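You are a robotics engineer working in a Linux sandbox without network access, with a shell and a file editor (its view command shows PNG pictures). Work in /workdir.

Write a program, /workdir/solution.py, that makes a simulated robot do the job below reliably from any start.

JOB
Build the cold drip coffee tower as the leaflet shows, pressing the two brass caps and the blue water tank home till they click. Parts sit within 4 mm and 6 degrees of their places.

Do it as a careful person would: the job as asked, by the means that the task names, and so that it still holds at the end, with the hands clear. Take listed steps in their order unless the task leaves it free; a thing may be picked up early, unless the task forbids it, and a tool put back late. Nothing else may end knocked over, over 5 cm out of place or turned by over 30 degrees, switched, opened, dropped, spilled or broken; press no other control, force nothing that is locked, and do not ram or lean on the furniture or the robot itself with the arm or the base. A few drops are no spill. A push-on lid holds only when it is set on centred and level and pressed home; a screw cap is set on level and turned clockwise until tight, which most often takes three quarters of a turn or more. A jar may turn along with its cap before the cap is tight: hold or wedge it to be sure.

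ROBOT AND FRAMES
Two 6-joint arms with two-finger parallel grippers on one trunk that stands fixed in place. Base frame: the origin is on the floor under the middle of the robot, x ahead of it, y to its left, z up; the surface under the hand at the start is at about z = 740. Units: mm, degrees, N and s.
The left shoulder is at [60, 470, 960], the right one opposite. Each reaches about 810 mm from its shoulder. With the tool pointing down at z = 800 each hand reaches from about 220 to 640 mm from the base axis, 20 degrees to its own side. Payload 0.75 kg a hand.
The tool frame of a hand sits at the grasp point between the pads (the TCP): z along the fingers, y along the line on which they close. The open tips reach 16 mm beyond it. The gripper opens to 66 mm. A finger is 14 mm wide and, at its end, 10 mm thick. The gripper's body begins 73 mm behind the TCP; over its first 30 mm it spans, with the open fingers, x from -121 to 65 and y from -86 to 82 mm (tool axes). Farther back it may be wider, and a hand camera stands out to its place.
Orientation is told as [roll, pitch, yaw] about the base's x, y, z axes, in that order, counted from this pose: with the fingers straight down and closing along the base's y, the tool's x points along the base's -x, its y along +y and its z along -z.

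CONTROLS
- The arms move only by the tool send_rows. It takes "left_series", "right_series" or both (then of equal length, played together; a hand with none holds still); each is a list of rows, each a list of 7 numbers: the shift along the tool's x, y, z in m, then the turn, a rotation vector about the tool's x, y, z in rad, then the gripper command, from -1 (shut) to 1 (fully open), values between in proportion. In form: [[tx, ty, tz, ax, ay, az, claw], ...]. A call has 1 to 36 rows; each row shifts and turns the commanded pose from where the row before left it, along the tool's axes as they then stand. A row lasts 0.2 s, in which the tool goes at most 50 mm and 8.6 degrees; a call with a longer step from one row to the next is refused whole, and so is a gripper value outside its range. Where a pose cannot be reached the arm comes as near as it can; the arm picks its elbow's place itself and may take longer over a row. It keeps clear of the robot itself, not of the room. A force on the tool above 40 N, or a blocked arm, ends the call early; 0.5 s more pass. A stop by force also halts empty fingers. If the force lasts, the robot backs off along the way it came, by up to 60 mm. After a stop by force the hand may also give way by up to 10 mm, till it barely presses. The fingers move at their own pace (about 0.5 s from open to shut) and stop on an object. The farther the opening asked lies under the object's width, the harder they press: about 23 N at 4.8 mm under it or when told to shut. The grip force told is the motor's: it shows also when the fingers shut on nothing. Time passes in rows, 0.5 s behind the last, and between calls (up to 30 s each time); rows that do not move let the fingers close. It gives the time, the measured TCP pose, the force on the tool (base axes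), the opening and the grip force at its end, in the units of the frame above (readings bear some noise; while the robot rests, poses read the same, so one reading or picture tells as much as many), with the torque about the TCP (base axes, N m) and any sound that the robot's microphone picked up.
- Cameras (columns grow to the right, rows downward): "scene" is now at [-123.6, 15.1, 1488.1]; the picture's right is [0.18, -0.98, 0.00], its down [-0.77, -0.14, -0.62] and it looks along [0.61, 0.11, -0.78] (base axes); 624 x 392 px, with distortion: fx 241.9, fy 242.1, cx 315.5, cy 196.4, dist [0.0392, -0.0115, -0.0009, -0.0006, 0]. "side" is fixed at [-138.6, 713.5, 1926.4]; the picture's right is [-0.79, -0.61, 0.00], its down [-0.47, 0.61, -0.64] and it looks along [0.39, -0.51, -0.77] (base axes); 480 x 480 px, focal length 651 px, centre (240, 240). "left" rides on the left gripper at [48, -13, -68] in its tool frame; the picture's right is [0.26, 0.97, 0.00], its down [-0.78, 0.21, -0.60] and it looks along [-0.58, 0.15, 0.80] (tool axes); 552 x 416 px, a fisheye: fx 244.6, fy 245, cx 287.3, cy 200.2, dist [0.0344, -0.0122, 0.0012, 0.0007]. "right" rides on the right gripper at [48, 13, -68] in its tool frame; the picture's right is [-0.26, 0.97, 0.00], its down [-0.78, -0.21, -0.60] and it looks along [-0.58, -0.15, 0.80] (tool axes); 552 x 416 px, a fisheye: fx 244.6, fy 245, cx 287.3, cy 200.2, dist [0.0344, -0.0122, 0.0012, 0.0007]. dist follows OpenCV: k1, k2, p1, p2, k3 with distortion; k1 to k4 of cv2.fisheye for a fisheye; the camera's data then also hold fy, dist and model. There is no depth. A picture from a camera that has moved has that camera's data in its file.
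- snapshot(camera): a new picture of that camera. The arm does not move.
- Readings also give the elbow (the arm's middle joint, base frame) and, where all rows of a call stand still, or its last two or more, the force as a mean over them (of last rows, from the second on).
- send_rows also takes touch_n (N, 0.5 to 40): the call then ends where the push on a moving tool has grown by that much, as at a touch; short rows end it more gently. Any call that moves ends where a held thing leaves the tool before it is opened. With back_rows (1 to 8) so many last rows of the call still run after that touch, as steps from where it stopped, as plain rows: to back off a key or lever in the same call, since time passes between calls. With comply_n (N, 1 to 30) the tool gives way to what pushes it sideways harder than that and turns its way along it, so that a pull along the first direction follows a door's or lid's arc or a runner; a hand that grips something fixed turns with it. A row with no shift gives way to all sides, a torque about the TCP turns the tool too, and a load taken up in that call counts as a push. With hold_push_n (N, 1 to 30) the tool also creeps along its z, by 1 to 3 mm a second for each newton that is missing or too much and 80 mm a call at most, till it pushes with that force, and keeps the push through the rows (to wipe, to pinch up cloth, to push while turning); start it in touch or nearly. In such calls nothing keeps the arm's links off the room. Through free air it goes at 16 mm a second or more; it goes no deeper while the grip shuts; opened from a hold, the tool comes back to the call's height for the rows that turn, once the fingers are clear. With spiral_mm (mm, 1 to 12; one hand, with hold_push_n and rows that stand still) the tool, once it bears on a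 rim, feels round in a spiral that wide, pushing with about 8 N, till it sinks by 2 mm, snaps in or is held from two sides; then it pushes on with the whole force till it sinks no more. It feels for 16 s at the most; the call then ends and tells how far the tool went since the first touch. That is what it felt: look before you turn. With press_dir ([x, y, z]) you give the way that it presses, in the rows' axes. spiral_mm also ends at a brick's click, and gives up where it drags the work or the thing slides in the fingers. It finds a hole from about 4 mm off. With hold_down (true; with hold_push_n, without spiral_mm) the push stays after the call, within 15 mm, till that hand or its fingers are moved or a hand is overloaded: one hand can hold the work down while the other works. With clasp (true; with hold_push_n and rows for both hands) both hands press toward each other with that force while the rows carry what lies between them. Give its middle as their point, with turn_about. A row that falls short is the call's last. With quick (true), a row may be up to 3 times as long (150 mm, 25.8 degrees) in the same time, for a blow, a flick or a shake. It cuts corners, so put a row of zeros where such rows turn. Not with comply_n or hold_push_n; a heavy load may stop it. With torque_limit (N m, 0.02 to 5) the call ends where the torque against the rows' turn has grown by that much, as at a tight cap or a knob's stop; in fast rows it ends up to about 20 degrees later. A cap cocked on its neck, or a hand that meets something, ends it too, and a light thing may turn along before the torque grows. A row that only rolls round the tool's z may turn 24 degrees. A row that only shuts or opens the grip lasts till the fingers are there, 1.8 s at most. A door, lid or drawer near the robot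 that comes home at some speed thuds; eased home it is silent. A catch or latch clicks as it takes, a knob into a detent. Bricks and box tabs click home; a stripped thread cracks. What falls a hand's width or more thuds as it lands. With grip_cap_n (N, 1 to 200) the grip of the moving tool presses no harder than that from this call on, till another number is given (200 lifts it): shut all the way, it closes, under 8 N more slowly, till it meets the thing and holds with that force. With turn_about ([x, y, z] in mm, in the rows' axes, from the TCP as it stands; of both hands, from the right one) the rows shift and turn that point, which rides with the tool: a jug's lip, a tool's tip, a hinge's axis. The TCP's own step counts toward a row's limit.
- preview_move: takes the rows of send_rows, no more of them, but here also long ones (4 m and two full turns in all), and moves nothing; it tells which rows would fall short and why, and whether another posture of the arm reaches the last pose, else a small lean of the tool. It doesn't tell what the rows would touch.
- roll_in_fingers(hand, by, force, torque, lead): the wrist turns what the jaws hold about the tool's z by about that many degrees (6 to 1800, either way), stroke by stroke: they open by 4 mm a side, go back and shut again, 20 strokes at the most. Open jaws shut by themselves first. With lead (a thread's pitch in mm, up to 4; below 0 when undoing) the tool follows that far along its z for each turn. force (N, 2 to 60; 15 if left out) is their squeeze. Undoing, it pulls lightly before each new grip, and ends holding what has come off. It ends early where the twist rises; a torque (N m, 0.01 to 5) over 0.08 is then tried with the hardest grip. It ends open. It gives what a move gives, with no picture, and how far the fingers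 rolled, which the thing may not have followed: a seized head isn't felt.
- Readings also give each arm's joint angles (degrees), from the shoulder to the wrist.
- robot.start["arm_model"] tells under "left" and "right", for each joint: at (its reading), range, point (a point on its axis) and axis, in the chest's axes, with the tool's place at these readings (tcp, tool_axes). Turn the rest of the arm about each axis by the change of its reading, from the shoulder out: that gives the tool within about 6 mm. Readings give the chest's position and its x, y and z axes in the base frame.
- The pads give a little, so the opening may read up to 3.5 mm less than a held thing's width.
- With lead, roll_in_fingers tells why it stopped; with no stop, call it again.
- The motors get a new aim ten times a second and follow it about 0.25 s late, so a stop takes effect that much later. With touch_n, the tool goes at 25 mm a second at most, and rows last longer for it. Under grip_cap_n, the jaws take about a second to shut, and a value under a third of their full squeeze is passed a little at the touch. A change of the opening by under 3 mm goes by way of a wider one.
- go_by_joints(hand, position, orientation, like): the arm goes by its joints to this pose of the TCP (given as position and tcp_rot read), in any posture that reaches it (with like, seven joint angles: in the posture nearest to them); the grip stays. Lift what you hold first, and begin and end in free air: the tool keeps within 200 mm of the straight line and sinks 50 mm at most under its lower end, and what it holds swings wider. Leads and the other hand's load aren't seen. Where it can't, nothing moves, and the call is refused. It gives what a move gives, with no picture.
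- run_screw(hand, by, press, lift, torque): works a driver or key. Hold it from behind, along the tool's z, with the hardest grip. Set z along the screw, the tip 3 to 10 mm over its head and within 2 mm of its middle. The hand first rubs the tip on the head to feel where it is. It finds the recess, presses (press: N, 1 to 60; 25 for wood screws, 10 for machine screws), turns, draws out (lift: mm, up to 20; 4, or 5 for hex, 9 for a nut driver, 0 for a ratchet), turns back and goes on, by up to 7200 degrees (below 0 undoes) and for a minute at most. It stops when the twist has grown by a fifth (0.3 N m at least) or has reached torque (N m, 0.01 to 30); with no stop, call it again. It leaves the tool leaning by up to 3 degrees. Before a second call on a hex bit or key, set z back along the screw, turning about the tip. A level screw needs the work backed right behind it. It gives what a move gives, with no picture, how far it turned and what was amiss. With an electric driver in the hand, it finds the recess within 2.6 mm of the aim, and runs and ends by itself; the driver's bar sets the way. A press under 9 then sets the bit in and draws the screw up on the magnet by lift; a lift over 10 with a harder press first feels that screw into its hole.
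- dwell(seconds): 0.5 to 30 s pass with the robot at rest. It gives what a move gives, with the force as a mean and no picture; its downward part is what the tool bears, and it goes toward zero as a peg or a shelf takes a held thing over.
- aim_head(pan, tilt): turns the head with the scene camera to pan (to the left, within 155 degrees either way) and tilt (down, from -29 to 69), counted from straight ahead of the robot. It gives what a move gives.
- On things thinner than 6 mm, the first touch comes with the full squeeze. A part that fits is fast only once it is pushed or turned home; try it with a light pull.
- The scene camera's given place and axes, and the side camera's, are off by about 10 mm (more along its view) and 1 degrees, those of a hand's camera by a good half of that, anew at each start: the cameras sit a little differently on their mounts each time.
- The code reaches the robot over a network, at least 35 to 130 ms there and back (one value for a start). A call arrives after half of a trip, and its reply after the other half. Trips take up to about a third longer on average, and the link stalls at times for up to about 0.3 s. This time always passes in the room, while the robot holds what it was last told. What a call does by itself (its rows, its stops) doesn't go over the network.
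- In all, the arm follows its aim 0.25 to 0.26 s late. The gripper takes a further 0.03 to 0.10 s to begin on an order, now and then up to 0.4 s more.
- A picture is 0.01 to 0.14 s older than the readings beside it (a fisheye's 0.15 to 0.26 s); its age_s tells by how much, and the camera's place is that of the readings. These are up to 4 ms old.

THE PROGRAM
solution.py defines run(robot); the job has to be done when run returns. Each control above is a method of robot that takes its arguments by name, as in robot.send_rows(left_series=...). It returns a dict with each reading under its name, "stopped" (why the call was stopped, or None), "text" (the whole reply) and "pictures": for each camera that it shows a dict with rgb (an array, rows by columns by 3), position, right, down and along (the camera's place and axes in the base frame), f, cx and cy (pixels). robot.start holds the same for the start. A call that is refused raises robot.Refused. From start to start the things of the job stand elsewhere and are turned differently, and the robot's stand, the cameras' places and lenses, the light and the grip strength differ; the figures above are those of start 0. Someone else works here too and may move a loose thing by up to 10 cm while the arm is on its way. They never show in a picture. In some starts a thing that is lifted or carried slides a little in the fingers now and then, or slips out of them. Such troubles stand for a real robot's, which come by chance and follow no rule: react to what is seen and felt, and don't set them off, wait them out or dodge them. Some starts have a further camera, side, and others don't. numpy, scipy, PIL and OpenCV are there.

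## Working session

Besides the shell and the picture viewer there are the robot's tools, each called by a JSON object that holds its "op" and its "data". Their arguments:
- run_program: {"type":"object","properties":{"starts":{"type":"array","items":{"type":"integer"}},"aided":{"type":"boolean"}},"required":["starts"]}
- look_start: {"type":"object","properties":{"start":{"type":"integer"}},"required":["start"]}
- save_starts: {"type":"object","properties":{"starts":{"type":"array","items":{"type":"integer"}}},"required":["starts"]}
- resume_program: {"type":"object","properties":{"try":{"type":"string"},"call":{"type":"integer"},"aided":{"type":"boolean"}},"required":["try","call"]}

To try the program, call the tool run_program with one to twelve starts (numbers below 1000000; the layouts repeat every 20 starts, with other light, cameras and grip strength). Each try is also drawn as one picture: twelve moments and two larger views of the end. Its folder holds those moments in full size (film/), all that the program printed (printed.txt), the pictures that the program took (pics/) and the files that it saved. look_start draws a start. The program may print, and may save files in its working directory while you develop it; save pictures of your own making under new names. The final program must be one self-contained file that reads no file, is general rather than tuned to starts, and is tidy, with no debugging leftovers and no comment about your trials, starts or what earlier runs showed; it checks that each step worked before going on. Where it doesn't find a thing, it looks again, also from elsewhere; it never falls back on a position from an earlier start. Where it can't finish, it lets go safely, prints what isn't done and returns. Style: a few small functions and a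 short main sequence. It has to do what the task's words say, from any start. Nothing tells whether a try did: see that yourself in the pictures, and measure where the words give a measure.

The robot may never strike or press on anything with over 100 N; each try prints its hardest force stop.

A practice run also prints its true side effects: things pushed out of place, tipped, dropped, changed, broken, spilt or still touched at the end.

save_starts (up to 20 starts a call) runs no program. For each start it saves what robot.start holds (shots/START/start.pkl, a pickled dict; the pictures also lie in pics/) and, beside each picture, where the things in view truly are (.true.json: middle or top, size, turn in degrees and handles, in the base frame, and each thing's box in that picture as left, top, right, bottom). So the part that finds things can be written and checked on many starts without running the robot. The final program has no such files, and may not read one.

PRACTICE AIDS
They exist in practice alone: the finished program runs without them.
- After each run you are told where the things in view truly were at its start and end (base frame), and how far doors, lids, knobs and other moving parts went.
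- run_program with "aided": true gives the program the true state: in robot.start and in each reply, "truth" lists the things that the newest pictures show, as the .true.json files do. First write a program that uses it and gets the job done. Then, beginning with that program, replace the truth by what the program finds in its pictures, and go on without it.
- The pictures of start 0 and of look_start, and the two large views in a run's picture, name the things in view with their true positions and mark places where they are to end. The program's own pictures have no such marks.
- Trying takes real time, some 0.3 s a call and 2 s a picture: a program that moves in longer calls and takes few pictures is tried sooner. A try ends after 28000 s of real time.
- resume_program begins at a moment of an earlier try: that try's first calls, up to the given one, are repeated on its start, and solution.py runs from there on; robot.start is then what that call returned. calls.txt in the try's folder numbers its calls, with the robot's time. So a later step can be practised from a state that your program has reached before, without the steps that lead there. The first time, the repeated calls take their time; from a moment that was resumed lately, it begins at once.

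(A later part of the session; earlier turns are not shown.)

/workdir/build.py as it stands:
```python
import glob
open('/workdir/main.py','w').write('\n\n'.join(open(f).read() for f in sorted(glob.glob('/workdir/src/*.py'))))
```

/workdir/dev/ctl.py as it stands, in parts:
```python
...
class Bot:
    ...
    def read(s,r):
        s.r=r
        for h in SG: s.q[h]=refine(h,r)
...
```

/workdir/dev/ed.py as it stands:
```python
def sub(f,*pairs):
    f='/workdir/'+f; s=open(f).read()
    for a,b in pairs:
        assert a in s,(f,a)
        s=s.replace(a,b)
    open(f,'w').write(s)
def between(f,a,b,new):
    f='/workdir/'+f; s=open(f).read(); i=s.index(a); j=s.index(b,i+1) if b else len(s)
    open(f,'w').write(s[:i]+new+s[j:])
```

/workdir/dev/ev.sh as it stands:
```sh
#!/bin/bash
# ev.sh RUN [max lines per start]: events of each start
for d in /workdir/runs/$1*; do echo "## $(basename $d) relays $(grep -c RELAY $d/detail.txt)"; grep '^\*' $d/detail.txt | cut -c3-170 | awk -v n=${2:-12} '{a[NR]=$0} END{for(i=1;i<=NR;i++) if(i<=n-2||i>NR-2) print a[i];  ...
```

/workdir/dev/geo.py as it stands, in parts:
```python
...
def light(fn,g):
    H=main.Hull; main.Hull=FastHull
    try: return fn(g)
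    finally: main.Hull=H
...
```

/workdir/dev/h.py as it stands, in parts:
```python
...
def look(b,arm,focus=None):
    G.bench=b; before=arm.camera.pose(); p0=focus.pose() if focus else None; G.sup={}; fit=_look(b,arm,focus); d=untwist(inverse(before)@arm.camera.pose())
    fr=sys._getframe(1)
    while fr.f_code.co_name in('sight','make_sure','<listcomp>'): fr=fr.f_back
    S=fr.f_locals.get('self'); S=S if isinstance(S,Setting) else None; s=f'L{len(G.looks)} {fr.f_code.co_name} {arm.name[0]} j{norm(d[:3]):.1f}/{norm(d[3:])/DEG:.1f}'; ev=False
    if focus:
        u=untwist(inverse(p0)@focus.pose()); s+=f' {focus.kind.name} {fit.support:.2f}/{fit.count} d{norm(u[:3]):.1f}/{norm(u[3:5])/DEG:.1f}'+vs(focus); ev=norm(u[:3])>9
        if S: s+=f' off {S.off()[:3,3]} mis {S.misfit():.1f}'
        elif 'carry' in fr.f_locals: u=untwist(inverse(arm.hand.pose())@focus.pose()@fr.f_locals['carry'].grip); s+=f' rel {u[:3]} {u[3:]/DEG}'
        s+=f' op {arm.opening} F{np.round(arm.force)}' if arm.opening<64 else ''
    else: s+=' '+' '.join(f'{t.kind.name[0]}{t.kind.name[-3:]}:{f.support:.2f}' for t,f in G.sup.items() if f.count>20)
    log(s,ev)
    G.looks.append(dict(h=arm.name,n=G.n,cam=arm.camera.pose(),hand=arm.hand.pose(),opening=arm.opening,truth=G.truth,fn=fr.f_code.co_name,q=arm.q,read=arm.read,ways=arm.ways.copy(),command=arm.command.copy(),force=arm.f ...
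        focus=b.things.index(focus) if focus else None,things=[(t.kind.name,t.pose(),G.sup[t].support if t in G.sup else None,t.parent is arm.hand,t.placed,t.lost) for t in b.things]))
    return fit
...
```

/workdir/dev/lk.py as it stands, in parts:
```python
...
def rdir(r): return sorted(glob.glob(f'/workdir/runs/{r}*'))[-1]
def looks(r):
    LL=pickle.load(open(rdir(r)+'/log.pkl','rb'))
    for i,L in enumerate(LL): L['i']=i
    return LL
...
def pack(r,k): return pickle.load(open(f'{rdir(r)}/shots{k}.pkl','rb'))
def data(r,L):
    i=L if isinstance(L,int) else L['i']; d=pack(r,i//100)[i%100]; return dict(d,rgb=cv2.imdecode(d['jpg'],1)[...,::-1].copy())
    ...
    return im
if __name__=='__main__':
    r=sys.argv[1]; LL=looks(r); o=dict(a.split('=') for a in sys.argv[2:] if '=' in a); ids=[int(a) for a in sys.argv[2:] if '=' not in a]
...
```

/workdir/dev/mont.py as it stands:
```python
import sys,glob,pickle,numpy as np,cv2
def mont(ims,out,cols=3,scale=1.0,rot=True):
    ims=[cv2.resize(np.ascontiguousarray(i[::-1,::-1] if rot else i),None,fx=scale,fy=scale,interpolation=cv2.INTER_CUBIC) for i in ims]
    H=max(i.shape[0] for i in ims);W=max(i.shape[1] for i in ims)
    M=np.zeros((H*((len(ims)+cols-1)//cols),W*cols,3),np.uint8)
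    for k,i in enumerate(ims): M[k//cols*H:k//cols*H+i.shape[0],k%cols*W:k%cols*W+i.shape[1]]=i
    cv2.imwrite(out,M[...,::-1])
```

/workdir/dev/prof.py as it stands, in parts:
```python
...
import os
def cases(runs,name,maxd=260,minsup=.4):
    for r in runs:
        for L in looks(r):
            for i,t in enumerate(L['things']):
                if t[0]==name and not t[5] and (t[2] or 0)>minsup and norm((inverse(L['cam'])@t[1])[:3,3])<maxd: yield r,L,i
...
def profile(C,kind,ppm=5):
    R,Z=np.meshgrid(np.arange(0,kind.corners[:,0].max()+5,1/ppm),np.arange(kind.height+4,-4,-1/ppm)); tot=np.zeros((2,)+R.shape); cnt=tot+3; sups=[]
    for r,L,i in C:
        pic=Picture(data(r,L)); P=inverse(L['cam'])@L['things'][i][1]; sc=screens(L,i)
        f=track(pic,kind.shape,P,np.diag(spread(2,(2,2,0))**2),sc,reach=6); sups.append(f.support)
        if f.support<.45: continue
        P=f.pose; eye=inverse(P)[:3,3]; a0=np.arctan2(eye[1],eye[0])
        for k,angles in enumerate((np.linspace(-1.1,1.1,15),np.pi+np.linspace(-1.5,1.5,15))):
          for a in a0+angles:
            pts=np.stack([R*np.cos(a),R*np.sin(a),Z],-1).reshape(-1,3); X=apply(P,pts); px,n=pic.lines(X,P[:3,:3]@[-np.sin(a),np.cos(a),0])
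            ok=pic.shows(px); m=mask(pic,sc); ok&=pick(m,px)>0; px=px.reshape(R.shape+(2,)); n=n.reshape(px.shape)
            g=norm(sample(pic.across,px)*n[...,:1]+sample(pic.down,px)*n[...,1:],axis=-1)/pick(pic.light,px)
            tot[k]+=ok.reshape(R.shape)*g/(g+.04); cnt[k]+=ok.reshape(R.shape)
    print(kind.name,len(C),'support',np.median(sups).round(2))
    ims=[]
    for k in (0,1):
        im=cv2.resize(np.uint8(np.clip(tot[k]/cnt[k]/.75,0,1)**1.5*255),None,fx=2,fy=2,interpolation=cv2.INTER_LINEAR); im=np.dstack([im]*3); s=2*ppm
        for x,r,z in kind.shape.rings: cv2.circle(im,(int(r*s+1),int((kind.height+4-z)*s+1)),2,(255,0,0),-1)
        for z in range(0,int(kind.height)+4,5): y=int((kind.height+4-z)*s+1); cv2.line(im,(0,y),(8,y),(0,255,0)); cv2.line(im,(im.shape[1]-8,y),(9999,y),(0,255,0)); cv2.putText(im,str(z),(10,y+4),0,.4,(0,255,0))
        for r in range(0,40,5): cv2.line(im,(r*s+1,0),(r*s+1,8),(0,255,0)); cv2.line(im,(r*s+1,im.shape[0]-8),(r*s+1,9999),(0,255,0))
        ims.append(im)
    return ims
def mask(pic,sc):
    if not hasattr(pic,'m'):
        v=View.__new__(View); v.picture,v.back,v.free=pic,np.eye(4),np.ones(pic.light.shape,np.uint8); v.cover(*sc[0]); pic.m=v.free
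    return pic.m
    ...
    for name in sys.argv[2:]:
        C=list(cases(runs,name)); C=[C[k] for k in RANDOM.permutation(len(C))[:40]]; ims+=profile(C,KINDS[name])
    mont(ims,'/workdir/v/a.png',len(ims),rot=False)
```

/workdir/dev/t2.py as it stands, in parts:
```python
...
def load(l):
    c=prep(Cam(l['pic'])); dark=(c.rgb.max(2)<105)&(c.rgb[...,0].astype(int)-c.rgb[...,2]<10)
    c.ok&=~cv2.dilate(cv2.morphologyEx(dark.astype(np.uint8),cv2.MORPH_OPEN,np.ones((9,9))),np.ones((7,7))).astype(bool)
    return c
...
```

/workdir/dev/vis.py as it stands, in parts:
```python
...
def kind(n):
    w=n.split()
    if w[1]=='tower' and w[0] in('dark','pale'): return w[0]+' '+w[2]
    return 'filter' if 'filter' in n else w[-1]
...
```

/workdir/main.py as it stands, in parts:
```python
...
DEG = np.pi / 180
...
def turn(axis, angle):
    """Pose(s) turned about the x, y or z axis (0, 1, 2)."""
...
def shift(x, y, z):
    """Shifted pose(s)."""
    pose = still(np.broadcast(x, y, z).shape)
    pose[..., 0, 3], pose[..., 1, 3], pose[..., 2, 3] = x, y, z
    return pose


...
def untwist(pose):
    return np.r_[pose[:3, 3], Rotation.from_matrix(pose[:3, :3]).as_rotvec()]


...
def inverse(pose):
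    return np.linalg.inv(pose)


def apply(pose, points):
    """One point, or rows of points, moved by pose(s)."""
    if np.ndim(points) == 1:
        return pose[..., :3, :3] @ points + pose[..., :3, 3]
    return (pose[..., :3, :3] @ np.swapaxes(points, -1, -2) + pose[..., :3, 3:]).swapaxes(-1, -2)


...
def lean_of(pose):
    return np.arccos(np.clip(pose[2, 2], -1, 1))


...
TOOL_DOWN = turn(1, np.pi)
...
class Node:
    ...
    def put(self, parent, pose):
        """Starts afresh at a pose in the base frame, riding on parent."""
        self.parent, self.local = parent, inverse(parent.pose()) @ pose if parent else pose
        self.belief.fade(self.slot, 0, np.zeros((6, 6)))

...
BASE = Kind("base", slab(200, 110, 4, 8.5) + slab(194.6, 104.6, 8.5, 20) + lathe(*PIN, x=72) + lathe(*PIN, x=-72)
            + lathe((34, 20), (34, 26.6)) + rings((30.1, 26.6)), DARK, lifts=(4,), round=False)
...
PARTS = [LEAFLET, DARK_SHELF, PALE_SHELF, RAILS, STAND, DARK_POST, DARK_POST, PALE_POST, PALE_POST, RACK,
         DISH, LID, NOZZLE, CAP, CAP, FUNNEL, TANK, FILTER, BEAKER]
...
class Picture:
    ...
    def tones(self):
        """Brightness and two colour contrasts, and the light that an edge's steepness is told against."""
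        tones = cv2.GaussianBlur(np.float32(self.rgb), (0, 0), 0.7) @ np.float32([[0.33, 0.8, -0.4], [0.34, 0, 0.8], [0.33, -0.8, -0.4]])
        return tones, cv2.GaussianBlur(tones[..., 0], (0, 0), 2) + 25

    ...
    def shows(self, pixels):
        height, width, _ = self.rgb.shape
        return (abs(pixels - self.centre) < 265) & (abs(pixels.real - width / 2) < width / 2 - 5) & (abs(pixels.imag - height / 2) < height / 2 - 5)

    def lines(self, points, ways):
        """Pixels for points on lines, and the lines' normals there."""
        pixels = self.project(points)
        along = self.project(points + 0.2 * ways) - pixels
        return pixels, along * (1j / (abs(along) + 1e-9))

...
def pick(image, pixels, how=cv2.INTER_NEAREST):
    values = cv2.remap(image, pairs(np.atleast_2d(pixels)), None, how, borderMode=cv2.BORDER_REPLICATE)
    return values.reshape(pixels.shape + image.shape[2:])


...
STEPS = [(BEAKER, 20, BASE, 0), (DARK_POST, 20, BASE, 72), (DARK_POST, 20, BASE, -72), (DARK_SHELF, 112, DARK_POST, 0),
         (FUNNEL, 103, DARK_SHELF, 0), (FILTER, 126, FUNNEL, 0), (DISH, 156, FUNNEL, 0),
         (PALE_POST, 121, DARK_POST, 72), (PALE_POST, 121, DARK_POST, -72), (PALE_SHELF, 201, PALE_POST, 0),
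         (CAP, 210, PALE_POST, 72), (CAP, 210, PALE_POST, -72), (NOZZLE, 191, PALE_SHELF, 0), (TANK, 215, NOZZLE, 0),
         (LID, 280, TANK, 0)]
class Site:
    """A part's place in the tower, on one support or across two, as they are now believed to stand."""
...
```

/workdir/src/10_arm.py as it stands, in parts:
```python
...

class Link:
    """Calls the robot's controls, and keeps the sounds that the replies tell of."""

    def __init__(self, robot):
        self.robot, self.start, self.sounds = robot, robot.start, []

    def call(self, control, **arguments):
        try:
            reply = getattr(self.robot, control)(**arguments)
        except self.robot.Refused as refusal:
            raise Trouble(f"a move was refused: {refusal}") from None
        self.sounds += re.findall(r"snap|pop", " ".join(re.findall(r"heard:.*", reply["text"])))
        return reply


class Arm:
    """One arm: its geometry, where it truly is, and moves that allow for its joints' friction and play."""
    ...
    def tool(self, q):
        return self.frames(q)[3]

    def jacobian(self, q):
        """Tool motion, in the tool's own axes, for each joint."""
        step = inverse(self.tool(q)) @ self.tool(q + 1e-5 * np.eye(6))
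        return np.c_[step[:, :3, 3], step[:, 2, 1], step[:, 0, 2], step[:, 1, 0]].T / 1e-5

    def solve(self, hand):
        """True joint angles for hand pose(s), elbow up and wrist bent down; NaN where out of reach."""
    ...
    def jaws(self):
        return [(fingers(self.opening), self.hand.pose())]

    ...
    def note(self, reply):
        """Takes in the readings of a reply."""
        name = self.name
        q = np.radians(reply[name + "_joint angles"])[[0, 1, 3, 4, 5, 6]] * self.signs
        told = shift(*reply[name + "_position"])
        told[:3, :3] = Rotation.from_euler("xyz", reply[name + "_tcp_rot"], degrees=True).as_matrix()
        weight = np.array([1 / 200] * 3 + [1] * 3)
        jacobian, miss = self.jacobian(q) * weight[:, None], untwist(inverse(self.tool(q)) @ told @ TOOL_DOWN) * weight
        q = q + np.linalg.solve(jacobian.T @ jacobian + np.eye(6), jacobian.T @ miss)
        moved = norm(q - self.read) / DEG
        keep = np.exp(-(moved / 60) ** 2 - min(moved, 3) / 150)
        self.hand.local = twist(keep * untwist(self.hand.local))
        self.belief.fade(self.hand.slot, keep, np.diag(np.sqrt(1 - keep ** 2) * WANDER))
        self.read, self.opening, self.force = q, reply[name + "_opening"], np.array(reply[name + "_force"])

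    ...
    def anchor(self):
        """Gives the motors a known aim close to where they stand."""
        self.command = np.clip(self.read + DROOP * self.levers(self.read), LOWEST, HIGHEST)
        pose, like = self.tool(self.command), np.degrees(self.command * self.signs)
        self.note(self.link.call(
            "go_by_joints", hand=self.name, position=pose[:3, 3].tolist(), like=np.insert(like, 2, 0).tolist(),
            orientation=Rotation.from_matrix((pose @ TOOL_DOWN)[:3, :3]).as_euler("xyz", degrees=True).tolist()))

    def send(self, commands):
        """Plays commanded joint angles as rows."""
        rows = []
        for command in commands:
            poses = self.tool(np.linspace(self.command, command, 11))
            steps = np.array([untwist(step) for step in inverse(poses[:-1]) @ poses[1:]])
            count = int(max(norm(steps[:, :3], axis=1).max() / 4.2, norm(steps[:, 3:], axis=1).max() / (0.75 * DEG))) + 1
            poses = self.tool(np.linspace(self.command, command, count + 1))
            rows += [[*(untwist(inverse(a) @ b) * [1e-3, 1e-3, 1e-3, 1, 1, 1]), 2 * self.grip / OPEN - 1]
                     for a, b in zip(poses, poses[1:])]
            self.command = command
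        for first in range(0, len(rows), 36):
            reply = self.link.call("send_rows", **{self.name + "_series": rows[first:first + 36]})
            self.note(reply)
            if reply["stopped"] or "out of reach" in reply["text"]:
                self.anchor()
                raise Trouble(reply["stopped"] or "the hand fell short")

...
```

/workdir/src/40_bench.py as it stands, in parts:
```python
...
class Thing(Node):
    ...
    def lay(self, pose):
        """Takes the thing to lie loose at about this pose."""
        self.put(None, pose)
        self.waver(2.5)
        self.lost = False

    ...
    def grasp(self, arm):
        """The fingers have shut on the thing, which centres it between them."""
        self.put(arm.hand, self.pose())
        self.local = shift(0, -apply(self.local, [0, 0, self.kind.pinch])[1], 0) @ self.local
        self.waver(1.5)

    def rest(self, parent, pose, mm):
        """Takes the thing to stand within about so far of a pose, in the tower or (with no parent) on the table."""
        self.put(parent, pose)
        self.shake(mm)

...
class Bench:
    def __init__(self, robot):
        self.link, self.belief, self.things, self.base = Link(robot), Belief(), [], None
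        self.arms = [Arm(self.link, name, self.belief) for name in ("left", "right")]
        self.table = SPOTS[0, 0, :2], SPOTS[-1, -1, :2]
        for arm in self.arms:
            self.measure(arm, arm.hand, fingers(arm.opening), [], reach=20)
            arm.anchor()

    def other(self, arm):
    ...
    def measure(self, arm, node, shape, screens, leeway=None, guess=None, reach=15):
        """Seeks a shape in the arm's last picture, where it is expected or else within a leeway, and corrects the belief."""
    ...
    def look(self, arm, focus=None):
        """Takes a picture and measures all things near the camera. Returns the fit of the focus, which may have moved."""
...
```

```bash
cd /workdir; dev/ev.sh 023 14 | grep -v -E 'found ' | cut -c1-150
```

```text
## 023_start220 relays 0
c139 MOVED pale post [650. 117. 802.] -> [647. 114. 802.] tilt 0
c260 MOVED funnel [428. -60. 873.] -> [427. -59. 920.] tilt 1
c261 PRINT filter: it did not stay there
c266 MOVED funnel [427. -59. 921.] -> [299. 465. 1028.] tilt 22
c266 MOVED filter [429. -59. 928.] -> [302. 466. 1034.] tilt 22
c271 MOVED funnel [298. 465. 1028.] -> [274. -43. 875.] tilt 40
c271 MOVED filter [302. 466. 1034.] -> [269. -44. 879.] tilt 40
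c273 MOVED funnel [274. -43. 875.] -> [412. 68. 934.] tilt 21
c273 MOVED filter [269. -44. 879.] -> [414. 65. 940.] tilt 21
c275 MOVED funnel [412. 68. 934.] -> [274. 136. 950.] tilt 34
...
c429 PRINT Not done: filter, dish, pale post, pale post, pale shelf, cap, cap, nozzle, tank, lid (the filter could not be brought to its place).
c430 END looks 192 t920.9 wall 781 cpu 81 mem 438
## 023_start221 relays 0
c85 PRINT dark post: the hand did not come down on it
c414 MOVED pale shelf [370. 48. 950.] -> [370. 44. 951.] tilt 4
c476 PRINT cap: it does not go in
c478 PRINT cap: there is nowhere to put it down
c480 PRINT cap: there is nowhere to put it down
c482 PRINT cap: there is nowhere to put it down
c484 PRINT cap: there is nowhere to put it down
c486 PRINT cap: there is nowhere to put it down
c487 PRINT cap: there is nowhere to put it down
c487 PRINT Not done: cap, nozzle, tank, lid (the cap could not be brought to its place).
c490 END looks 233 t765.0 wall 754 cpu 61 mem 354
## 023_start224 relays 2
c136 PRINT dark post: it does not sit right
c542 TEXT stopped in row 3 (right hand): the force on the tool passed its limit at 40 N (the readings are from after the stop); the commanded pose is 
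c543 PRINT cap: stopped in row 3 (right hand): the force on the tool passed its limit at 40 N (the readings are from after the stop); the commanded po
c545 PRINT cap: there is nowhere to put it down
c547 PRINT cap: there is nowhere to put it down
c548 PRINT cap: there is nowhere to put it down
c549 PRINT cap: there is nowhere to put it down
c550 PRINT cap: there is nowhere to put it down
c551 PRINT cap: there is nowhere to put it down
c551 PRINT Not done: cap, cap, nozzle, tank, lid (the cap could not be brought to its place).
c554 END looks 251 t912.1 wall 848 cpu 69 mem 384
## 023_start226 relays 0
c432 PRINT pale shelf: it does not sit right
c624 END looks 291 t1001.5 wall 978 cpu 73 mem 370
## 023_start231 relays 2
c43 MOVED dish [592. -13. 748.] -> [599. 48. 748.] tilt 0
c43 PRINT dish: it is not where it was
c471 TEXT stopped in row 4 (right hand): the force on the tool passed its limit at 40 N (the readings are from after the stop); the commanded pose is 
c472 TEXT heard: pop
c472 PRINT cap: stopped in row 4 (right hand): the force on the tool passed its limit at 40 N (the readings are from after the stop); the commanded po
c474 PRINT cap: there is nowhere to put it down
c476 PRINT cap: there is nowhere to put it down
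c478 PRINT cap: there is nowhere to put it down
c479 PRINT cap: there is nowhere to put it down
c480 PRINT cap: there is nowhere to put it down
c481 PRINT cap: there is nowhere to put it down
c481 PRINT Not done: cap, nozzle, tank, lid (the cap could not be brought to its place).
c484 END looks 224 t854.4 wall 805 cpu 61 mem 358
## 023_start232 relays 0
c562 END looks 264 t912.9 wall 889 cpu 67 mem 361
## 023_start234 relays 0
c234 PRINT filter: the fingers did not get hold of it
c238 MOVED filter [484. 289. 754.] -> [488. 287. 754.] tilt 0
c319 PRINT pale post: the hand did not come down on it
c478 PRINT cap: the hand did not come down on it
c615 PRINT lid: the hand did not come down on it
c654 END looks 301 t1031.8 wall 984 cpu 73 mem 338
## 023_start238 relays 0
c257 MOVED funnel [448. -72. 873.] -> [449. -72. 921.] tilt 2
c258 PRINT filter: it did not stay there
c260 TEXT heard: thud
c262 MOVED funnel [449. -72. 921.] -> [371. 401. 766.] tilt 90
c262 MOVED filter [450. -73. 928.] -> [879. 306. 752.] tilt 124
c434 PRINT filter: the filter is nowhere to be seen
c645 PRINT filter: the filter is nowhere to be seen
c671 PRINT Not done: filter, dish, pale post, pale post, pale shelf, cap, cap, nozzle, tank, lid (the filter could not be brought to its place).
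c673 END looks 300 t1516.4 wall 1085 cpu 153 mem 1336
```

```bash
cd /workdir; grep -A22 -m1 'take filter' runs/023_start220/detail.txt | cut -c1-165;  grep -B5 -m1 'did not stay' runs/023_start238/detail.txt | cut -c1-165; grep -h 'take filter' runs/02[23]*/detail.txt | cut -c1-100 | awk '{print $NF}' | tr '\n' ' '
```

```text
c221 take filter left cost 1.0 at [354.5 282. 740.3] lean 0 hand tilt 27/27
c225 L103 g l j0.9/0.0 filter 0.79/199 d0.5/0.0 e[6.4 5.5 0.3] lean 0.0/0 foot 0 op 20.3 F[1. -2. 5.]
c227 L104 g l j0.0/0.0 filter 0.82/194 d0.1/0.0 e[6.4 5.6 0.3] lean 0.0/0 foot 0 op 20.3 F[1. -2. 4.]
c229 L105 g l j0.7/0.1 filter 0.75/253 d0.2/0.0 e[6.2 5.5 0.3] lean 0.0/0 foot 0 op 20.3 F[1. -3. 3.]
c232 L106 g l j0.0/0.0 filter 0.85/211 d0.5/0.4 e[4.4 7.4 -2.4] lean 0.3/1 foot 48 op 10.8 F[1. -0. -7.]
c236 L107 g l j2.6/0.5 filter 0.68/240 d3.2/0.2 e[7.7 4.5 1.4] lean 0.2/1 foot 188 op 10.8 F[-3. 4. 1.]
c237 L108 g r j1.7/0.2 filter 0.62/86 d1.1/0.1 e[7.3 4.9 2.3] lean 0.1/1 foot 188
c241 L109 g l j1.0/0.0 filter 0.74/216 d0.8/0.2 e[7.8 3.8 0.9] lean 0.3/1 foot 166 op 10.8 F[-5. 7. 1.]
c242 L110 g r j0.3/0.2 filter 0.53/88 d1.7/0.4 e[7.3 4.4 2.5] lean 0.2/1 foot 166
c246 L111 g l j0.1/0.0 filter 0.70/219 d0.2/0.2 e[6.4 5. 2.9] lean 0.1/1 foot 165 op 10.8 F[-3. 4. 1.]
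c247 L112 g r j0.1/0.1 filter 0.36/89 d1.3/0.2 e[6.1 5.4 4.1] lean 0.3/1 foot 165
c249 L113 g l j0.6/0.1 filter 0.68/221 d0.5/0.1 e[6.5 5.1 4.8] lean 0.1/2 foot 162 op 10.8 F[-7. 9. -2.]
c250 L114 g r j0.1/0.1 filter 0.51/85 d0.8/0.1 e[6.3 5.3 5.5] lean 0.1/2 foot 161
c252 L115 g l j0.7/0.0 filter 0.68/229 d1.0/0.3 e[6. 5.1 4.6] lean 0.3/2 foot 150 op 10.8 F[2. -3. 3.]
c253 L116 g r j0.3/0.1 filter 0.36/82 d1.1/0.0 e[5.6 5.5 5.5] lean 0.3/2 foot 150
c255 L117 g l j0.6/0.1 filter 0.66/221 d0.8/0.1 e[5.7 4.9 5.2] lean 0.4/2 foot 128 op 10.8 F[-0. -0. 3.]
c256 L118 g r j0.3/0.0 filter 0.47/74 d1.6/0.1 e[5.1 5.6 6.4] lean 0.4/2 foot 128
* c260 MOVED funnel [428. -60. 873.] -> [427. -59. 920.] tilt 1
c260 L119 g l j2.2/0.3 filter 0.12/194 d0.1/0.0 e[4. 4.2 -47.] lean 0.4/1 foot 173 op 18.2 F[8. -12. -1.]
c261 L120 g r j0.2/0.0 filter 0.32/104 d0.0/0.0 e[4. 4.2 -48.] lean 0.4/1 foot 174
* c261 PRINT filter: it did not stay there
c263 search filter
* c266 MOVED funnel [427. -59. 921.] -> [299. 465. 1028.] tilt 22
c252 L115 g l j2.0/0.1 filter 0.58/280 d2.0/0.1 e[3. 0.1 1.9] lean 0.8/1 foot 134 op 10.7 F[2. -5. 4.]
c253 L116 g r j0.6/0.1 filter 0.58/80 d1.1/0.6 e[2.8 0.5 2.9] lean 1.4/1 foot 134
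* c257 MOVED funnel [448. -72. 873.] -> [449. -72. 921.] tilt 2
c257 L117 g l j1.0/0.2 filter 0.06/195 d0.0/0.0 e[2.7 1.4 -48.] lean 1.4/2 foot 173 op 18.0 F[-10. 14. -5.]
c258 L118 g r j0.3/0.0 filter 0.32/106 d0.0/0.0 e[2.7 1.4 -48.] lean 1.4/2 foot 174
* c258 PRINT filter: it did not stay there
27/27 15/15 15/15 15/15 15/15 14/15 27/27 15/15 16/15 27/27 27/27 15/15 30/30 18/18 27/27 6/6 21/21 21/21 30/30 
```

```bash
cd /workdir; python3 - <<'E'
import sys; sys.path.insert(0,'dev')
from ed import *
sub('dev/h.py',("in('sight','make_sure','<listcomp>')","in('g','sight','make_sure','<listcomp>')"))
E
cd dev; python3 lk.py 023_start220 108 114 118 117 s=1.5 cols=2 && python3 -c "
from lk import *
L=looks('023_start220')[118]
for t in L['truth'][:4]: print(t)"
```

```text
{'name': 'coffee tower base', 'centre': [426.0, -60.0, 759.0], 'size': [200.0, 110.0, 38.0], 'yaw': -90.0, 'tilt': 0, 'foot_top_z': [740.0, 778.0]}
{'name': 'dark tower post', 'centre': [427.0, -132.0, 820.0], 'size': [21.0, 21.0, 119.0], 'yaw': -130.0, 'tilt': 1, 'foot_top_z': [760.0, 879.0]}
{'name': 'pale tower post', 'centre': [647.0, 114.0, 802.0], 'size': [21.0, 21.0, 100.0], 'yaw': -79.0, 'tilt': 0, 'foot_top_z': [752.0, 852.0]}
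{'name': 'dark tower post', 'centre': [427.0, 12.0, 820.0], 'size': [21.0, 21.0, 119.0], 'yaw': -105.0, 'tilt': 1, 'foot_top_z': [760.0, 879.0]}
```

View /workdir/v/a.png

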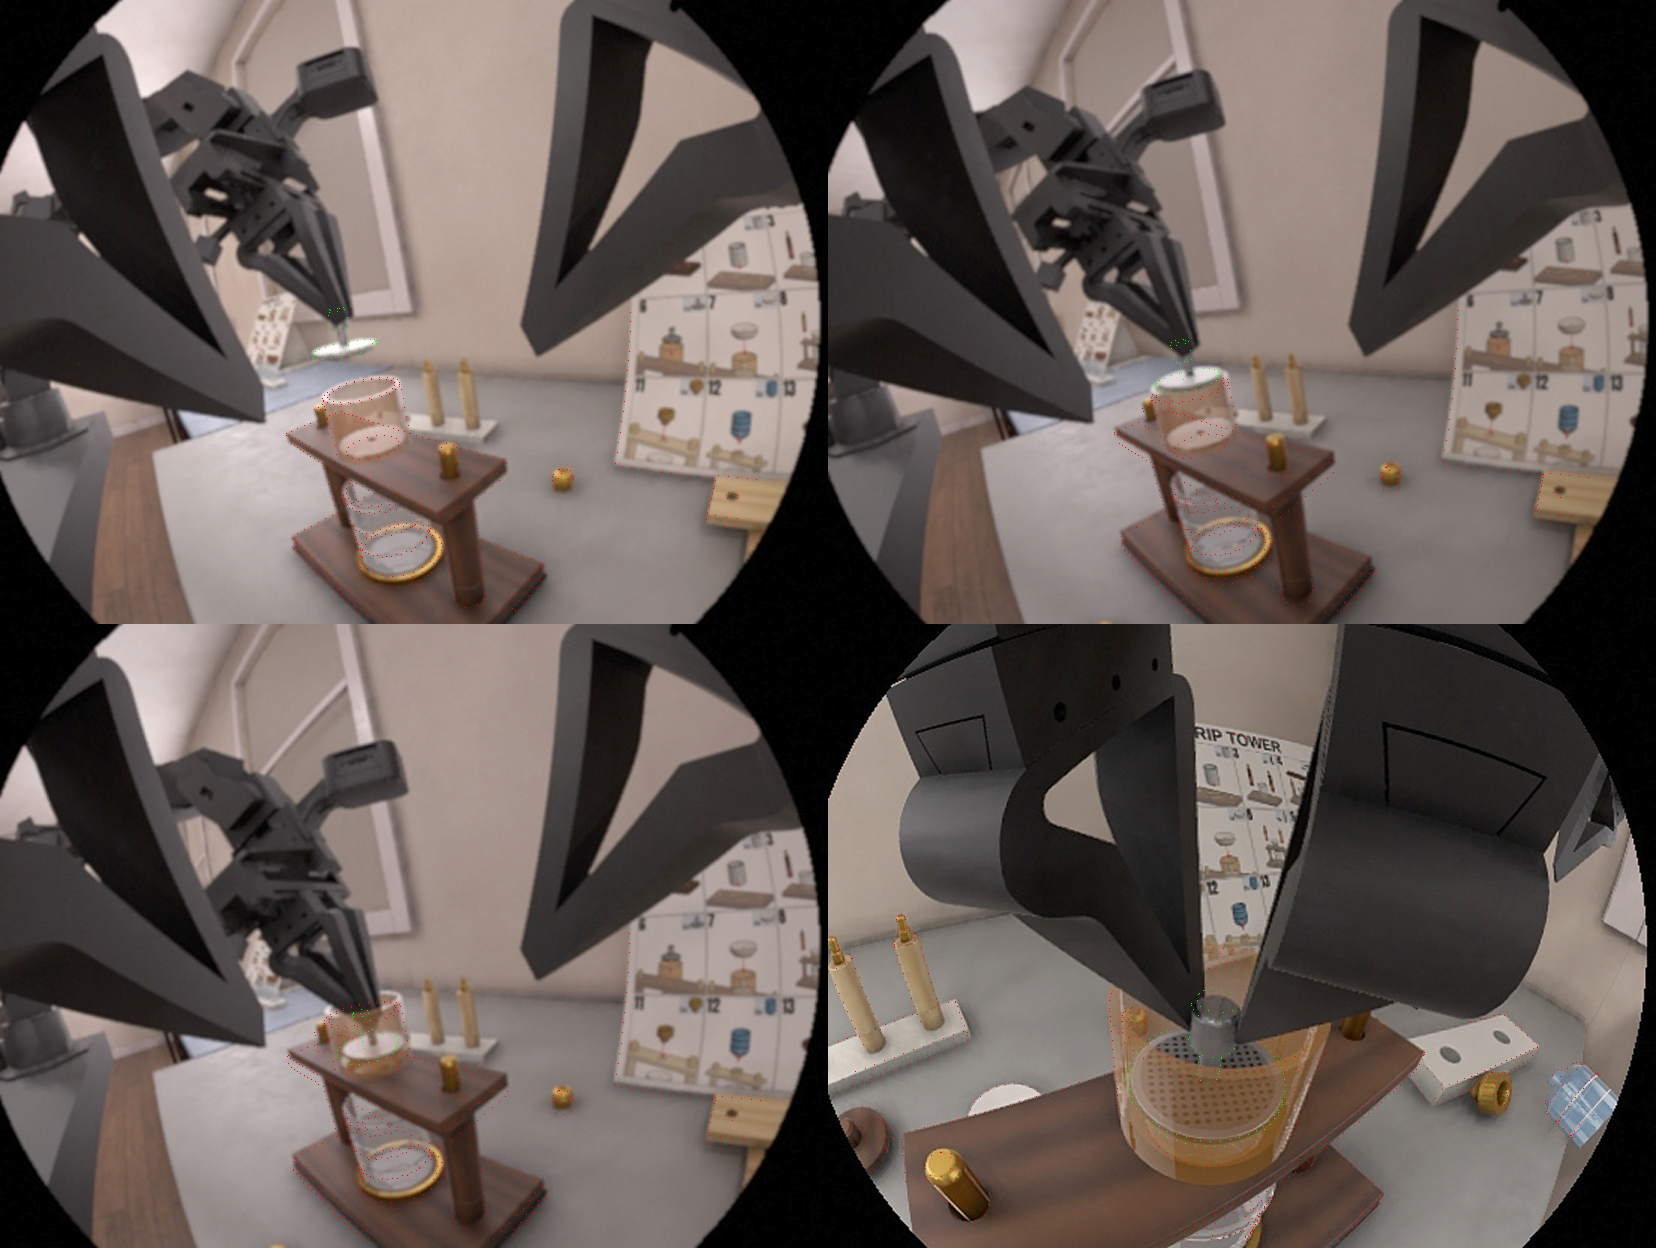

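```bash
cd /workdir/dev; cat > q3.py <<'E'
from lk import *
np.set_printoptions(precision=2)
def cam(d):
    c=shift(*d['position']); c[:3,:3]=Rotation.from_matrix(np.c_[d['right'],d['down'],d['along']]).as_matrix(); return c
r='023_start220'; LL=looks(r)
def sh(a,b):
    A,B=(np.float32(cv2.cvtColor(x['rgb'],cv2.COLOR_RGB2GRAY))[290:400,150:500] for x in (a,b)); return np.array(cv2.phaseCorrelate(A,B,cv2.createHanningWindow(A.shape[::-1],cv2.CV_32F))[0])
for ids in ([108,110,112,114,116,118,120],):
    d0=data(r,ids[0])
    for i in ids:
        d=data(r,i); u=untwist(inverse(cam(d0))@cam(d)); v=untwist(inverse(LL[ids[0]]['cam'])@LL[i]['cam']); print(i,d['age_s'],u[:3],u[3:]/DEG,'belief',v[:3],v[3:]/DEG,'px',sh(d0,d))
# all watcher series
for r in ('023_start220','023_start232','023_start234'):
    LL=looks(r); last={}; out=[]
    for L in LL:
        h=L['h']; d=pack(r,L['i']//100)[L['i']%100]
        if h in last and np.allclose(last[h][0],L['read']):
            u=untwist(inverse(last[h][1])@cam(d)); last[h][2].append(round(norm(u[:3]),1))
        else: last[h]=(L['read'],cam(d),[]); out.append(last[h][2])
    print([[float(x) for x in o] for o in out if len(o)>2][:9])
E
python3 q3.py
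```

```text
108 0.181 [ 0. -0. -0.] [-0. -0. -0.] belief [-0.  0.  0.] [-0. -0. -0.] px [0. 0.]
110 0.18 [-0.19 -1.92 -0.71] [ 0.2   0.04 -0.02] belief [-0.08  0.25 -0.18] [ 0.15 -0.03  0.15] px [ -7.23 -13.35]
112 0.195 [-0.31 -2.84 -0.79] [ 0.31 -0.02  0.02] belief [-0.06  0.27 -0.18] [ 0.22 -0.08  0.25] px [ -7.82 -12.14]
114 0.167 [-0.28 -3.06 -0.82] [ 0.35 -0.03  0.04] belief [-0.03  0.26 -0.21] [ 0.25 -0.1   0.31] px [-11.32 -14.86]
116 0.174 [-0.25 -3.28 -0.86] [ 0.37 -0.04  0.05] belief [-0.01  0.24 -0.42] [ 0.24 -0.11  0.36] px [-13.16 -24.91]
118 0.174 [-0.19 -3.54 -1.17] [ 0.41 -0.04  0.07] belief [-0.09  0.08 -0.7 ] [ 0.2  -0.11  0.39] px [ -7.2  -11.71]
120 0.193 [-0.19 -3.86 -1.19] [ 0.45 -0.06  0.09] belief [-0.09 -0.03 -0.87] [ 0.18 -0.09  0.41] px [-9.65 -4.48]
[[0.4, 0.7, 1.0, 1.2, 1.7], [1.2, 2.3, 2.6, 2.8, 3.1, 3.5], [0.9, 2.5, 3.0, 3.1, 3.5], [0.9, 1.2, 1.5, 1.8], [0.9, 1.6, 1.9, 2.5], [2.1, 3.0, 3.2, 3.4, 3.7, 4.0]]
[[1.3, 1.5, 1.7, 1.8, 2.2], [0.7, 1.3, 1.3, 1.4, 1.9], [1.4, 2.1, 2.2, 2.3, 2.6], [0.8, 1.5, 2.4, 3.3], [0.5, 0.7, 0.9, 1.3], [1.1, 1.6, 1.8, 2.1, 2.4], [1.7, 2.0, 2.3, 2.1, 2.4], [1.0, 1.3, 1.5, 1.7, 1.9], [1.4, 2.2, 2.5, 2.5, 2.5, 2.6]]
[[1.3, 2.2, 2.4, 3.0], [1.1, 1.6, 1.8, 2.0, 2.3], [1.9, 2.4, 2.5, 3.1, 3.3, 3.5, 3.8], [1.1, 1.3, 1.6, 2.2, 2.4, 2.7], [1.6, 2.3, 2.5, 2.6, 3.0], [1.0, 1.6, 2.0, 2.7], [1.5, 1.9, 2.2, 2.3, 2.7], [1.8, 2.6, 3.0, 3.3, 3.8], [0.4, 0.6, 0.9, 1.3]]
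```

```bash
cd /workdir; python3 - <<'E'
import sys; sys.path.insert(0,'dev')
from ed import *
between('src/10_arm.py','class Link','    def call','''class Link:
    """Calls the robot's controls, passes the readings on to the arms and keeps the sounds that the replies tell of."""

    def __init__(self, robot):
        self.robot, self.start, self.arms, self.sounds = robot, robot.start, [], []

''')
sub('src/10_arm.py',("        return reply\n","        for arm in self.arms:\n            arm.note(reply)\n        return reply\n"),
("        self.note(self.link.call(\n            \"go_by_joints\", hand=self.name, position=pose[:3, 3].tolist(), like=np.insert(like, 2, 0).tolist(),\n            orientation=Rotation.from_matrix((pose @ TOOL_DOWN)[:3, :3]).as_euler(\"xyz\", degrees=True).tolist()))",
"        self.link.call(\"go_by_joints\", hand=self.name, position=pose[:3, 3].tolist(), like=np.insert(like, 2, 0).tolist(),\n                       orientation=Rotation.from_matrix((pose @ TOOL_DOWN)[:3, :3]).as_euler(\"xyz\", degrees=True).tolist())"),
("            self.note(reply)\n",""))
sub('src/40_bench.py',("self.arms = [Arm(","self.arms = self.link.arms = [Arm("))
E
python3 build.py; cat > dev/rp.py <<'E'
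"passive replay of a run's events with the present estimator"
from lk import *
import time
def kname(n):
    w=n.split()
    if w[1]=='tower' and w[0] in('dark','pale'): return w[0]+' '+w[2]
    return 'filter' if 'filter' in n else w[-1]
def cam_of(d):
    c=shift(*d['position']); c[:3,:3]=Rotation.from_matrix(np.c_[d['right'],d['down'],d['along']]).as_matrix(); return c
class FakeLink:
    def __init__(s,start): s.start=start; s.arms=[]
    def call(s,c,**k): return dict(pictures={k.get('camera'):getattr(s,'pic',None)})
def err(th,truth):
    c=apply(th.pose(),[0,0,th.kind.height/2]); T=[t for t in truth if kname(t['name'])==th.kind.name]
    if not T: return None,None
    t=min(T,key=lambda t:norm(t['centre']-c)); return c-t['centre'],t
def replay(r,on_look,stop=None):
    E=pickle.load(open(rdir(r)+'/events.pkl','rb')); LL=looks(r); main.Link=lambda robot:FakeLink(E['start']); b=Bench(None); A={a.name:a for a in b.arms}; T={}
    mount={h:inverse(A[h].tool(A[h].read))@cam_of(E['start']['pictures'][h]) for h in A}; old=int(r[:3])<=23
    def thing(i,k=None):
        if i in A: return A[i].hand
        if i is None: return None
        if i not in T: T[i]=Thing(b.belief,BASE if not T else PARTS[len(T)-1]); b.things.append(T[i]); b.base=b.things[0]
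        return T[i]
    for e in E['ev']:
        k=e[0]
        if k=='note': a=A[e[1]]; a.ways=e[3]; a.command=e[4]; a.grip=e[5]; a.note(e[2]); a.last=e[2]
        elif k=='look':
            _,h,f,n,st=e; a=A[h]; d=b.link.pic=data(r,n)
            if stop and n>=stop: break
            for i,_,lost,placed in st: t=thing(i); t.lost,t.placed=lost,placed
            if old:
                P=cam_of(d)@inverse(mount[h]); q=a.read.copy()
                for _ in range(2): J=a.jacobian(q); w=np.array([1/200]*3+[1]*3); q=q+np.linalg.solve((J*w[:,None]).T@(J*w[:,None])+1e-3*np.eye(6),(J*w[:,None]).T@(w*untwist(inverse(a.tool(q))@P)))
                P=a.tool(q)@TOOL_DOWN; a.note(dict(a.last,**{h+'_joint angles':np.insert(np.degrees(q*a.signs),2,0),h+'_position':P[:3,3],h+'_tcp_rot':Rotation.from_matrix(P[:3,:3]).as_euler('xyz',degrees=True)}))
            else:
                for x in LL[n]['notes']: A[x[1]].ways=x[3]; A[x[1]].note(x[2])
            before=(a.camera.pose(),thing(f).pose() if f else None); fit=b.look(a,thing(f)); on_look(b,a,thing(f),fit,LL[n],before)
        elif k=='measure':
            if e[3] is not None: a=A[e[1]]; b.measure(a,thing(e[2]),BASE.shape,a.jaws(),guess=a.camera.pose()@e[3],reach=3)
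        elif k in('waver','shake','loosen'): getattr(thing(e[1]),k)(e[2])
        elif k=='grasp': thing(e[1]).grasp(A[e[2]])
        elif k=='lay': thing(e[1]).lay(shift(*(b.base.pose()-e[3])[:2,3],0)@e[2])
        elif k=='put': thing(e[1]).put(thing(e[2]),e[3])
        elif k=='rest':
            _,i,p,pose,mm,was,base=e; t=thing(i)
            if mm>1: new=t.pose(); new[2,3]=pose[2,3]
            else:
                step=[s for s in STEPS if s[0] is t.kind and abs(s[3]-(inverse(base)@pose)[0,3])<30][0]; new=Site(b,*step).pose(); new=new@turn(2,0 if t.kind.round else np.pi*(new[:3,0]@pose[:3,0]<0))
            t.rest(thing(p),new,mm)
    return b
def stats(r,verbose=False,stop=None):
    rows=[]
    def on(b,a,f,fit,L,before):
        if f is None: return
        e,t=err(f,L['truth'])
        if e is None: return
        held=f.parent is not None and not isinstance(f.parent,Thing); own=f.parent is a.hand; ref=np.zeros(3)
        near=held and norm((f.pose()-b.base.pose())[:2,3])<80
        if near or f.parent is b.base:
            S=[x for x in b.things if x.placed and x is not f and x.kind is [s[2] for s in STEPS if s[0] is f.kind][0]]; S=sorted(S,key=lambda x:norm((x.pose()-f.pose())[:2,3]))[:1 if f.kind.round else 2]
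            es=[err(x,L['truth'])[0] for x in S]
            if es and all(x is not None for x in es): ref=np.mean(es,0)*[1,1,0]
            else: return
        j=untwist(inverse(before[0])@a.camera.pose())
        rows.append(dict(r=r,i=L['i'],kind=f.kind.name,mode='own' if own and near else 'watch' if near else 'check' if f.parent is b.base else 'held' if own else 'loose',e=e-ref,sup=fit.support,count=fit.count,lean=lean_of(f.pose())/DEG,tilt=t['tilt'],j=j,d=norm((f.pose()-before[1])[:3,3])))
        if verbose and verbose[0]<=L['i']<=verbose[1]: x=rows[-1]; print(x['i'],x['mode'],a.name[0],x['kind'],f"{fit.support:.2f}/{fit.count} e{x['e']} lean {x['lean']:.1f}/{t['tilt']} j{norm(j[:3]):.1f}/{norm(j[3:])/DEG:.1f} d{x['d']:.1f} foot {t['foot_top_z'][0]-740:.0f}")
    replay(r,on,stop); return rows
def report(rows):
    for m in('own','watch','check'):
        R=[x for x in rows if x['mode']==m]; e=np.array([x['e'] for x in R]); xy=norm(e[:,:2],axis=1)
        print(f"{m} n{len(R)} xy med {np.median(xy):.2f} p90 {np.percentile(xy,90):.2f} | z mean {np.median(e[:,2]):.2f} p90 {np.percentile(abs(e[:,2]),90):.2f} max {abs(e[:,2]).max():.1f} | sup {np.mean([x['sup'] for x in R]):.3f} bad {np.mean([x['sup']<.35 for x in R]):.2f} lean p90 {np.percentile([abs(x['lean']-x['tilt']) for x in R],90):.2f}")
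def runs_of(p): return [d.split('/')[-1] for q in p.split(',') for d in sorted(glob.glob(f'/workdir/runs/{q}*'))]
if __name__=='__main__':
    cv2.setNumThreads(1)
    if len(sys.argv)>2 and '=' not in sys.argv[2]: stats(sys.argv[1],(int(sys.argv[2]),int(sys.argv[3])),int(sys.argv[3])+1)
    else:
        for a in sys.argv[2:]: exec(a,main.__dict__)
        from multiprocessing import Pool
        rows=sum(Pool(2).map(stats,runs_of(sys.argv[1]),1),[]); report(rows); pickle.dump(rows,open('../v/rows.pkl','wb'))
E
cd dev; export OPENBLAS_NUM_THREADS=1; time python3 rp.py 023_start220 104 118
```

```text
104 loose l filter 0.82/196 e[6.8 4.8 0.2] lean 0.0/0 j0.0/0.0 d0.1 foot 0
105 loose l filter 0.75/249 e[6.5 4.8 0.2] lean 0.0/0 j0.9/0.1 d0.2 foot 0
106 held l filter 0.85/210 e[ 5.2  6.4 -1.9] lean 0.4/1 j0.0/0.0 d1.2 foot 48
107 own l filter 0.70/233 e[0.2 0.  1.3] lean 0.1/1 j1.1/0.4 d1.7 foot 188
108 watch r filter 0.62/85 e[-0.5  0.5  2.4] lean 0.1/1 j1.7/0.2 d1.3 foot 188
109 own l filter 0.71/223 e[-0.3 -0.2  1.7] lean 0.4/1 j0.4/0.1 d0.4 foot 166
110 watch r filter 0.64/88 e[-0.3 -0.2  1.7] lean 0.5/1 j0.2/0.0 d0.1 foot 166
111 own l filter 0.72/216 e[-0.9  0.4  2.3] lean 0.5/1 j0.2/0.0 d0.2 foot 165
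112 watch r filter 0.62/90 e[-0.9  0.3  2.1] lean 0.6/1 j0.2/0.0 d0.1 foot 165
113 own l filter 0.71/211 e[-0.2  0.1  3. ] lean 0.8/2 j0.9/0.1 d1.0 foot 162
114 watch r filter 0.56/88 e[-0.2  0.1  2.9] lean 1.0/2 j0.1/0.0 d0.2 foot 161
115 own l filter 0.71/218 e[-0.5 -0.3  2.6] lean 1.0/2 j0.3/0.1 d0.4 foot 150
116 watch r filter 0.53/88 e[-0.4 -0.3  2.5] lean 0.9/2 j0.1/0.0 d0.2 foot 150
117 own l filter 0.70/215 e[ 1.5 -0.7  2.6] lean 0.8/2 j0.6/0.2 d0.4 foot 128
118 watch r filter 0.73/83 e[ 1.4 -0.6  2.6] lean 1.0/2 j0.2/0.0 d0.1 foot 128
real	0m11.580s
user	0m11.066s
sys	0m0.504s
```

```bash
cd /workdir/dev; export OPENBLAS_NUM_THREADS=1; time python3 rp.py 023; cat > q4.py <<'E'
from rp import *
R=pickle.load(open('../v/rows.pkl','rb'))
for k in dict.fromkeys(x['kind'] for x in R):
    s=f'{k:11}'
    for m in('loose','own','watch','check'):
        X=[x for x in R if x['kind']==k and x['mode']==m]
        if X: e=np.array([x['e'] for x in X]); s+=f" | {m} sup {np.percentile([x['sup'] for x in X],10):.2f} {np.median([x['sup'] for x in X]):.2f} z {np.median(e[:,2]):+.1f}±{e[:,2].std():.1f}"+(f" xy {np.percentile(norm(e[:,:2],axis=1),90):.1f}" if m=='watch' else '')
    print(s)
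E
python3 q4.py
```

```text
own n473 xy med 0.74 p90 1.67 | z mean 0.48 p90 1.75 max 5.5 | sup 0.734 bad 0.00 lean p90 0.88
watch n456 xy med 0.75 p90 1.56 | z mean 0.61 p90 1.68 max 4.6 | sup 0.642 bad 0.06 lean p90 0.87
check n184 xy med 0.93 p90 2.21 | z mean -0.16 p90 1.65 max 48.0 | sup 0.694 bad 0.05 lean p90 1.36
beaker      | loose sup 0.49 0.58 z +0.0±0.3 | own sup 0.56 0.63 z +1.2±0.5 | watch sup 0.25 0.34 z +1.3±0.7 xy 1.0 | check sup 0.25 0.55 z -0.2±0.6
dark post   | loose sup 0.81 0.87 z +0.5±0.4 | own sup 0.66 0.71 z +0.3±0.6 | watch sup 0.64 0.79 z +0.5±0.6 xy 1.3 | check sup 0.68 0.76 z +0.5±0.6
dark shelf  | loose sup 0.88 0.89 z +0.4±0.1 | own sup 0.85 0.88 z -0.1±0.6 | watch sup 0.77 0.84 z +0.2±0.5 xy 1.4 | check sup 0.80 0.84 z -0.8±0.4
funnel      | loose sup 0.71 0.77 z -0.1±0.4 | own sup 0.61 0.66 z +0.5±0.5 | watch sup 0.36 0.47 z +0.4±0.4 xy 1.8 | check sup 0.56 0.64 z -0.5±0.7
filter      | loose sup 0.64 0.74 z +0.2±0.4 | own sup 0.63 0.71 z +1.8±0.9 | watch sup 0.54 0.60 z +2.1±0.6 xy 1.1 | check sup 0.11 0.61 z +0.1±20.9
dish        | loose sup 0.59 0.94 z +0.4±0.5 | own sup 0.66 0.77 z +0.1±0.6 | watch sup 0.49 0.62 z +0.2±0.5 xy 1.2 | check sup 0.61 0.84 z +0.4±0.9
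pale post   | loose sup 0.74 0.79 z +0.2±0.6 | own sup 0.67 0.73 z +0.6±0.6 | watch sup 0.54 0.68 z +0.7±0.6 xy 1.2 | check sup 0.51 0.65 z -0.2±0.7
pale shelf  | loose sup 0.93 0.96 z +0.4±0.1 | own sup 0.80 0.87 z +0.6±1.3 | watch sup 0.71 0.77 z +0.5±0.4 xy 2.7 | check sup 0.55 0.84 z -2.2±2.3
cap         | loose sup 0.81 0.87 z -0.0±0.2 | own sup 0.60 0.73 z +0.4±1.4 | watch sup 0.43 0.56 z +0.8±0.9 xy 3.1 | check sup 0.41 0.63 z +0.1±0.6
nozzle      | loose sup 0.86 0.87 z +0.2±0.1 | own sup 0.79 0.84 z +0.4±0.6 | watch sup 0.52 0.64 z +0.3±0.4 xy 1.5 | check sup 0.68 0.78 z +0.3±0.7
tank        | loose sup 0.68 0.71 z +0.7±0.7 | own sup 0.70 0.73 z +0.5±0.3 | watch sup 0.44 0.49 z +0.6±0.4 xy 1.0 | check sup 0.54 0.62 z +0.2±0.3
lid         | loose sup 0.84 0.86 z -0.5±0.2 | own sup 0.63 0.68 z +0.4±0.5 | watch sup 0.57 0.63 z +0.4±0.4 xy 1.3 | check sup 0.65 0.75 z -0.5±0.3
real	1m43.332s
user	3m10.179s
sys	0m5.856s
```

```bash
cd /workdir; python3 - <<'E'
import sys; sys.path.insert(0,'dev')
from ed import *
between('dev/prof.py',"            ok=pic.shows(px)","    print(kind.name",'''            ok=pic.shows(px).reshape(R.shape); px=px.reshape(R.shape); n=n.reshape(R.shape); ok&=pick(mask(pic,sc),px)>0; tones,light=pic.tones()
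            g=norm(pick(tones,px+.7*n,1)-pick(tones,px-.7*n,1),axis=-1)/1.4/pick(light,px)
            tot[k]+=ok*g/(g+.04); cnt[k]+=ok
''')
sub('dev/prof.py',("pic.light.shape","pic.rgb.shape[:2]"),("X=apply(P,pts); px,n=pic.lines(X,P[:3,:3]@[-np.sin(a),np.cos(a),0])","X=np.float32(apply(P,pts)); px,n=pic.lines(X,np.float32(P[:3,:3]@[-np.sin(a),np.cos(a),0]))"),("maxd=260","maxd=190"),("C=[C[k] for k in RANDOM.permutation(len(C))[:40]]","C=[C[k] for k in sorted(RANDOM.permutation(len(C))[:50])]"))
E
cd dev; export OPENBLAS_NUM_THREADS=1; time python3 prof.py 023 filter cap dish lid nozzle && python3 - <<'E'
import cv2,numpy as np
im=cv2.imread('../v/a.png'); w=im.shape[1]//10; cv2.imwrite('../v/a.png',np.vstack([np.hstack([im[:,k*w:(k+1)*w] for k in range(j,10,2)]) for j in (0,1)]))
E
```

```text
filter 50 support 0.74
cap 50 support 0.77
dish 50 support 0.85
lid 50 support 0.86
nozzle 50 support 0.85
real	0m20.994s
user	0m20.502s
sys	0m0.811s
```

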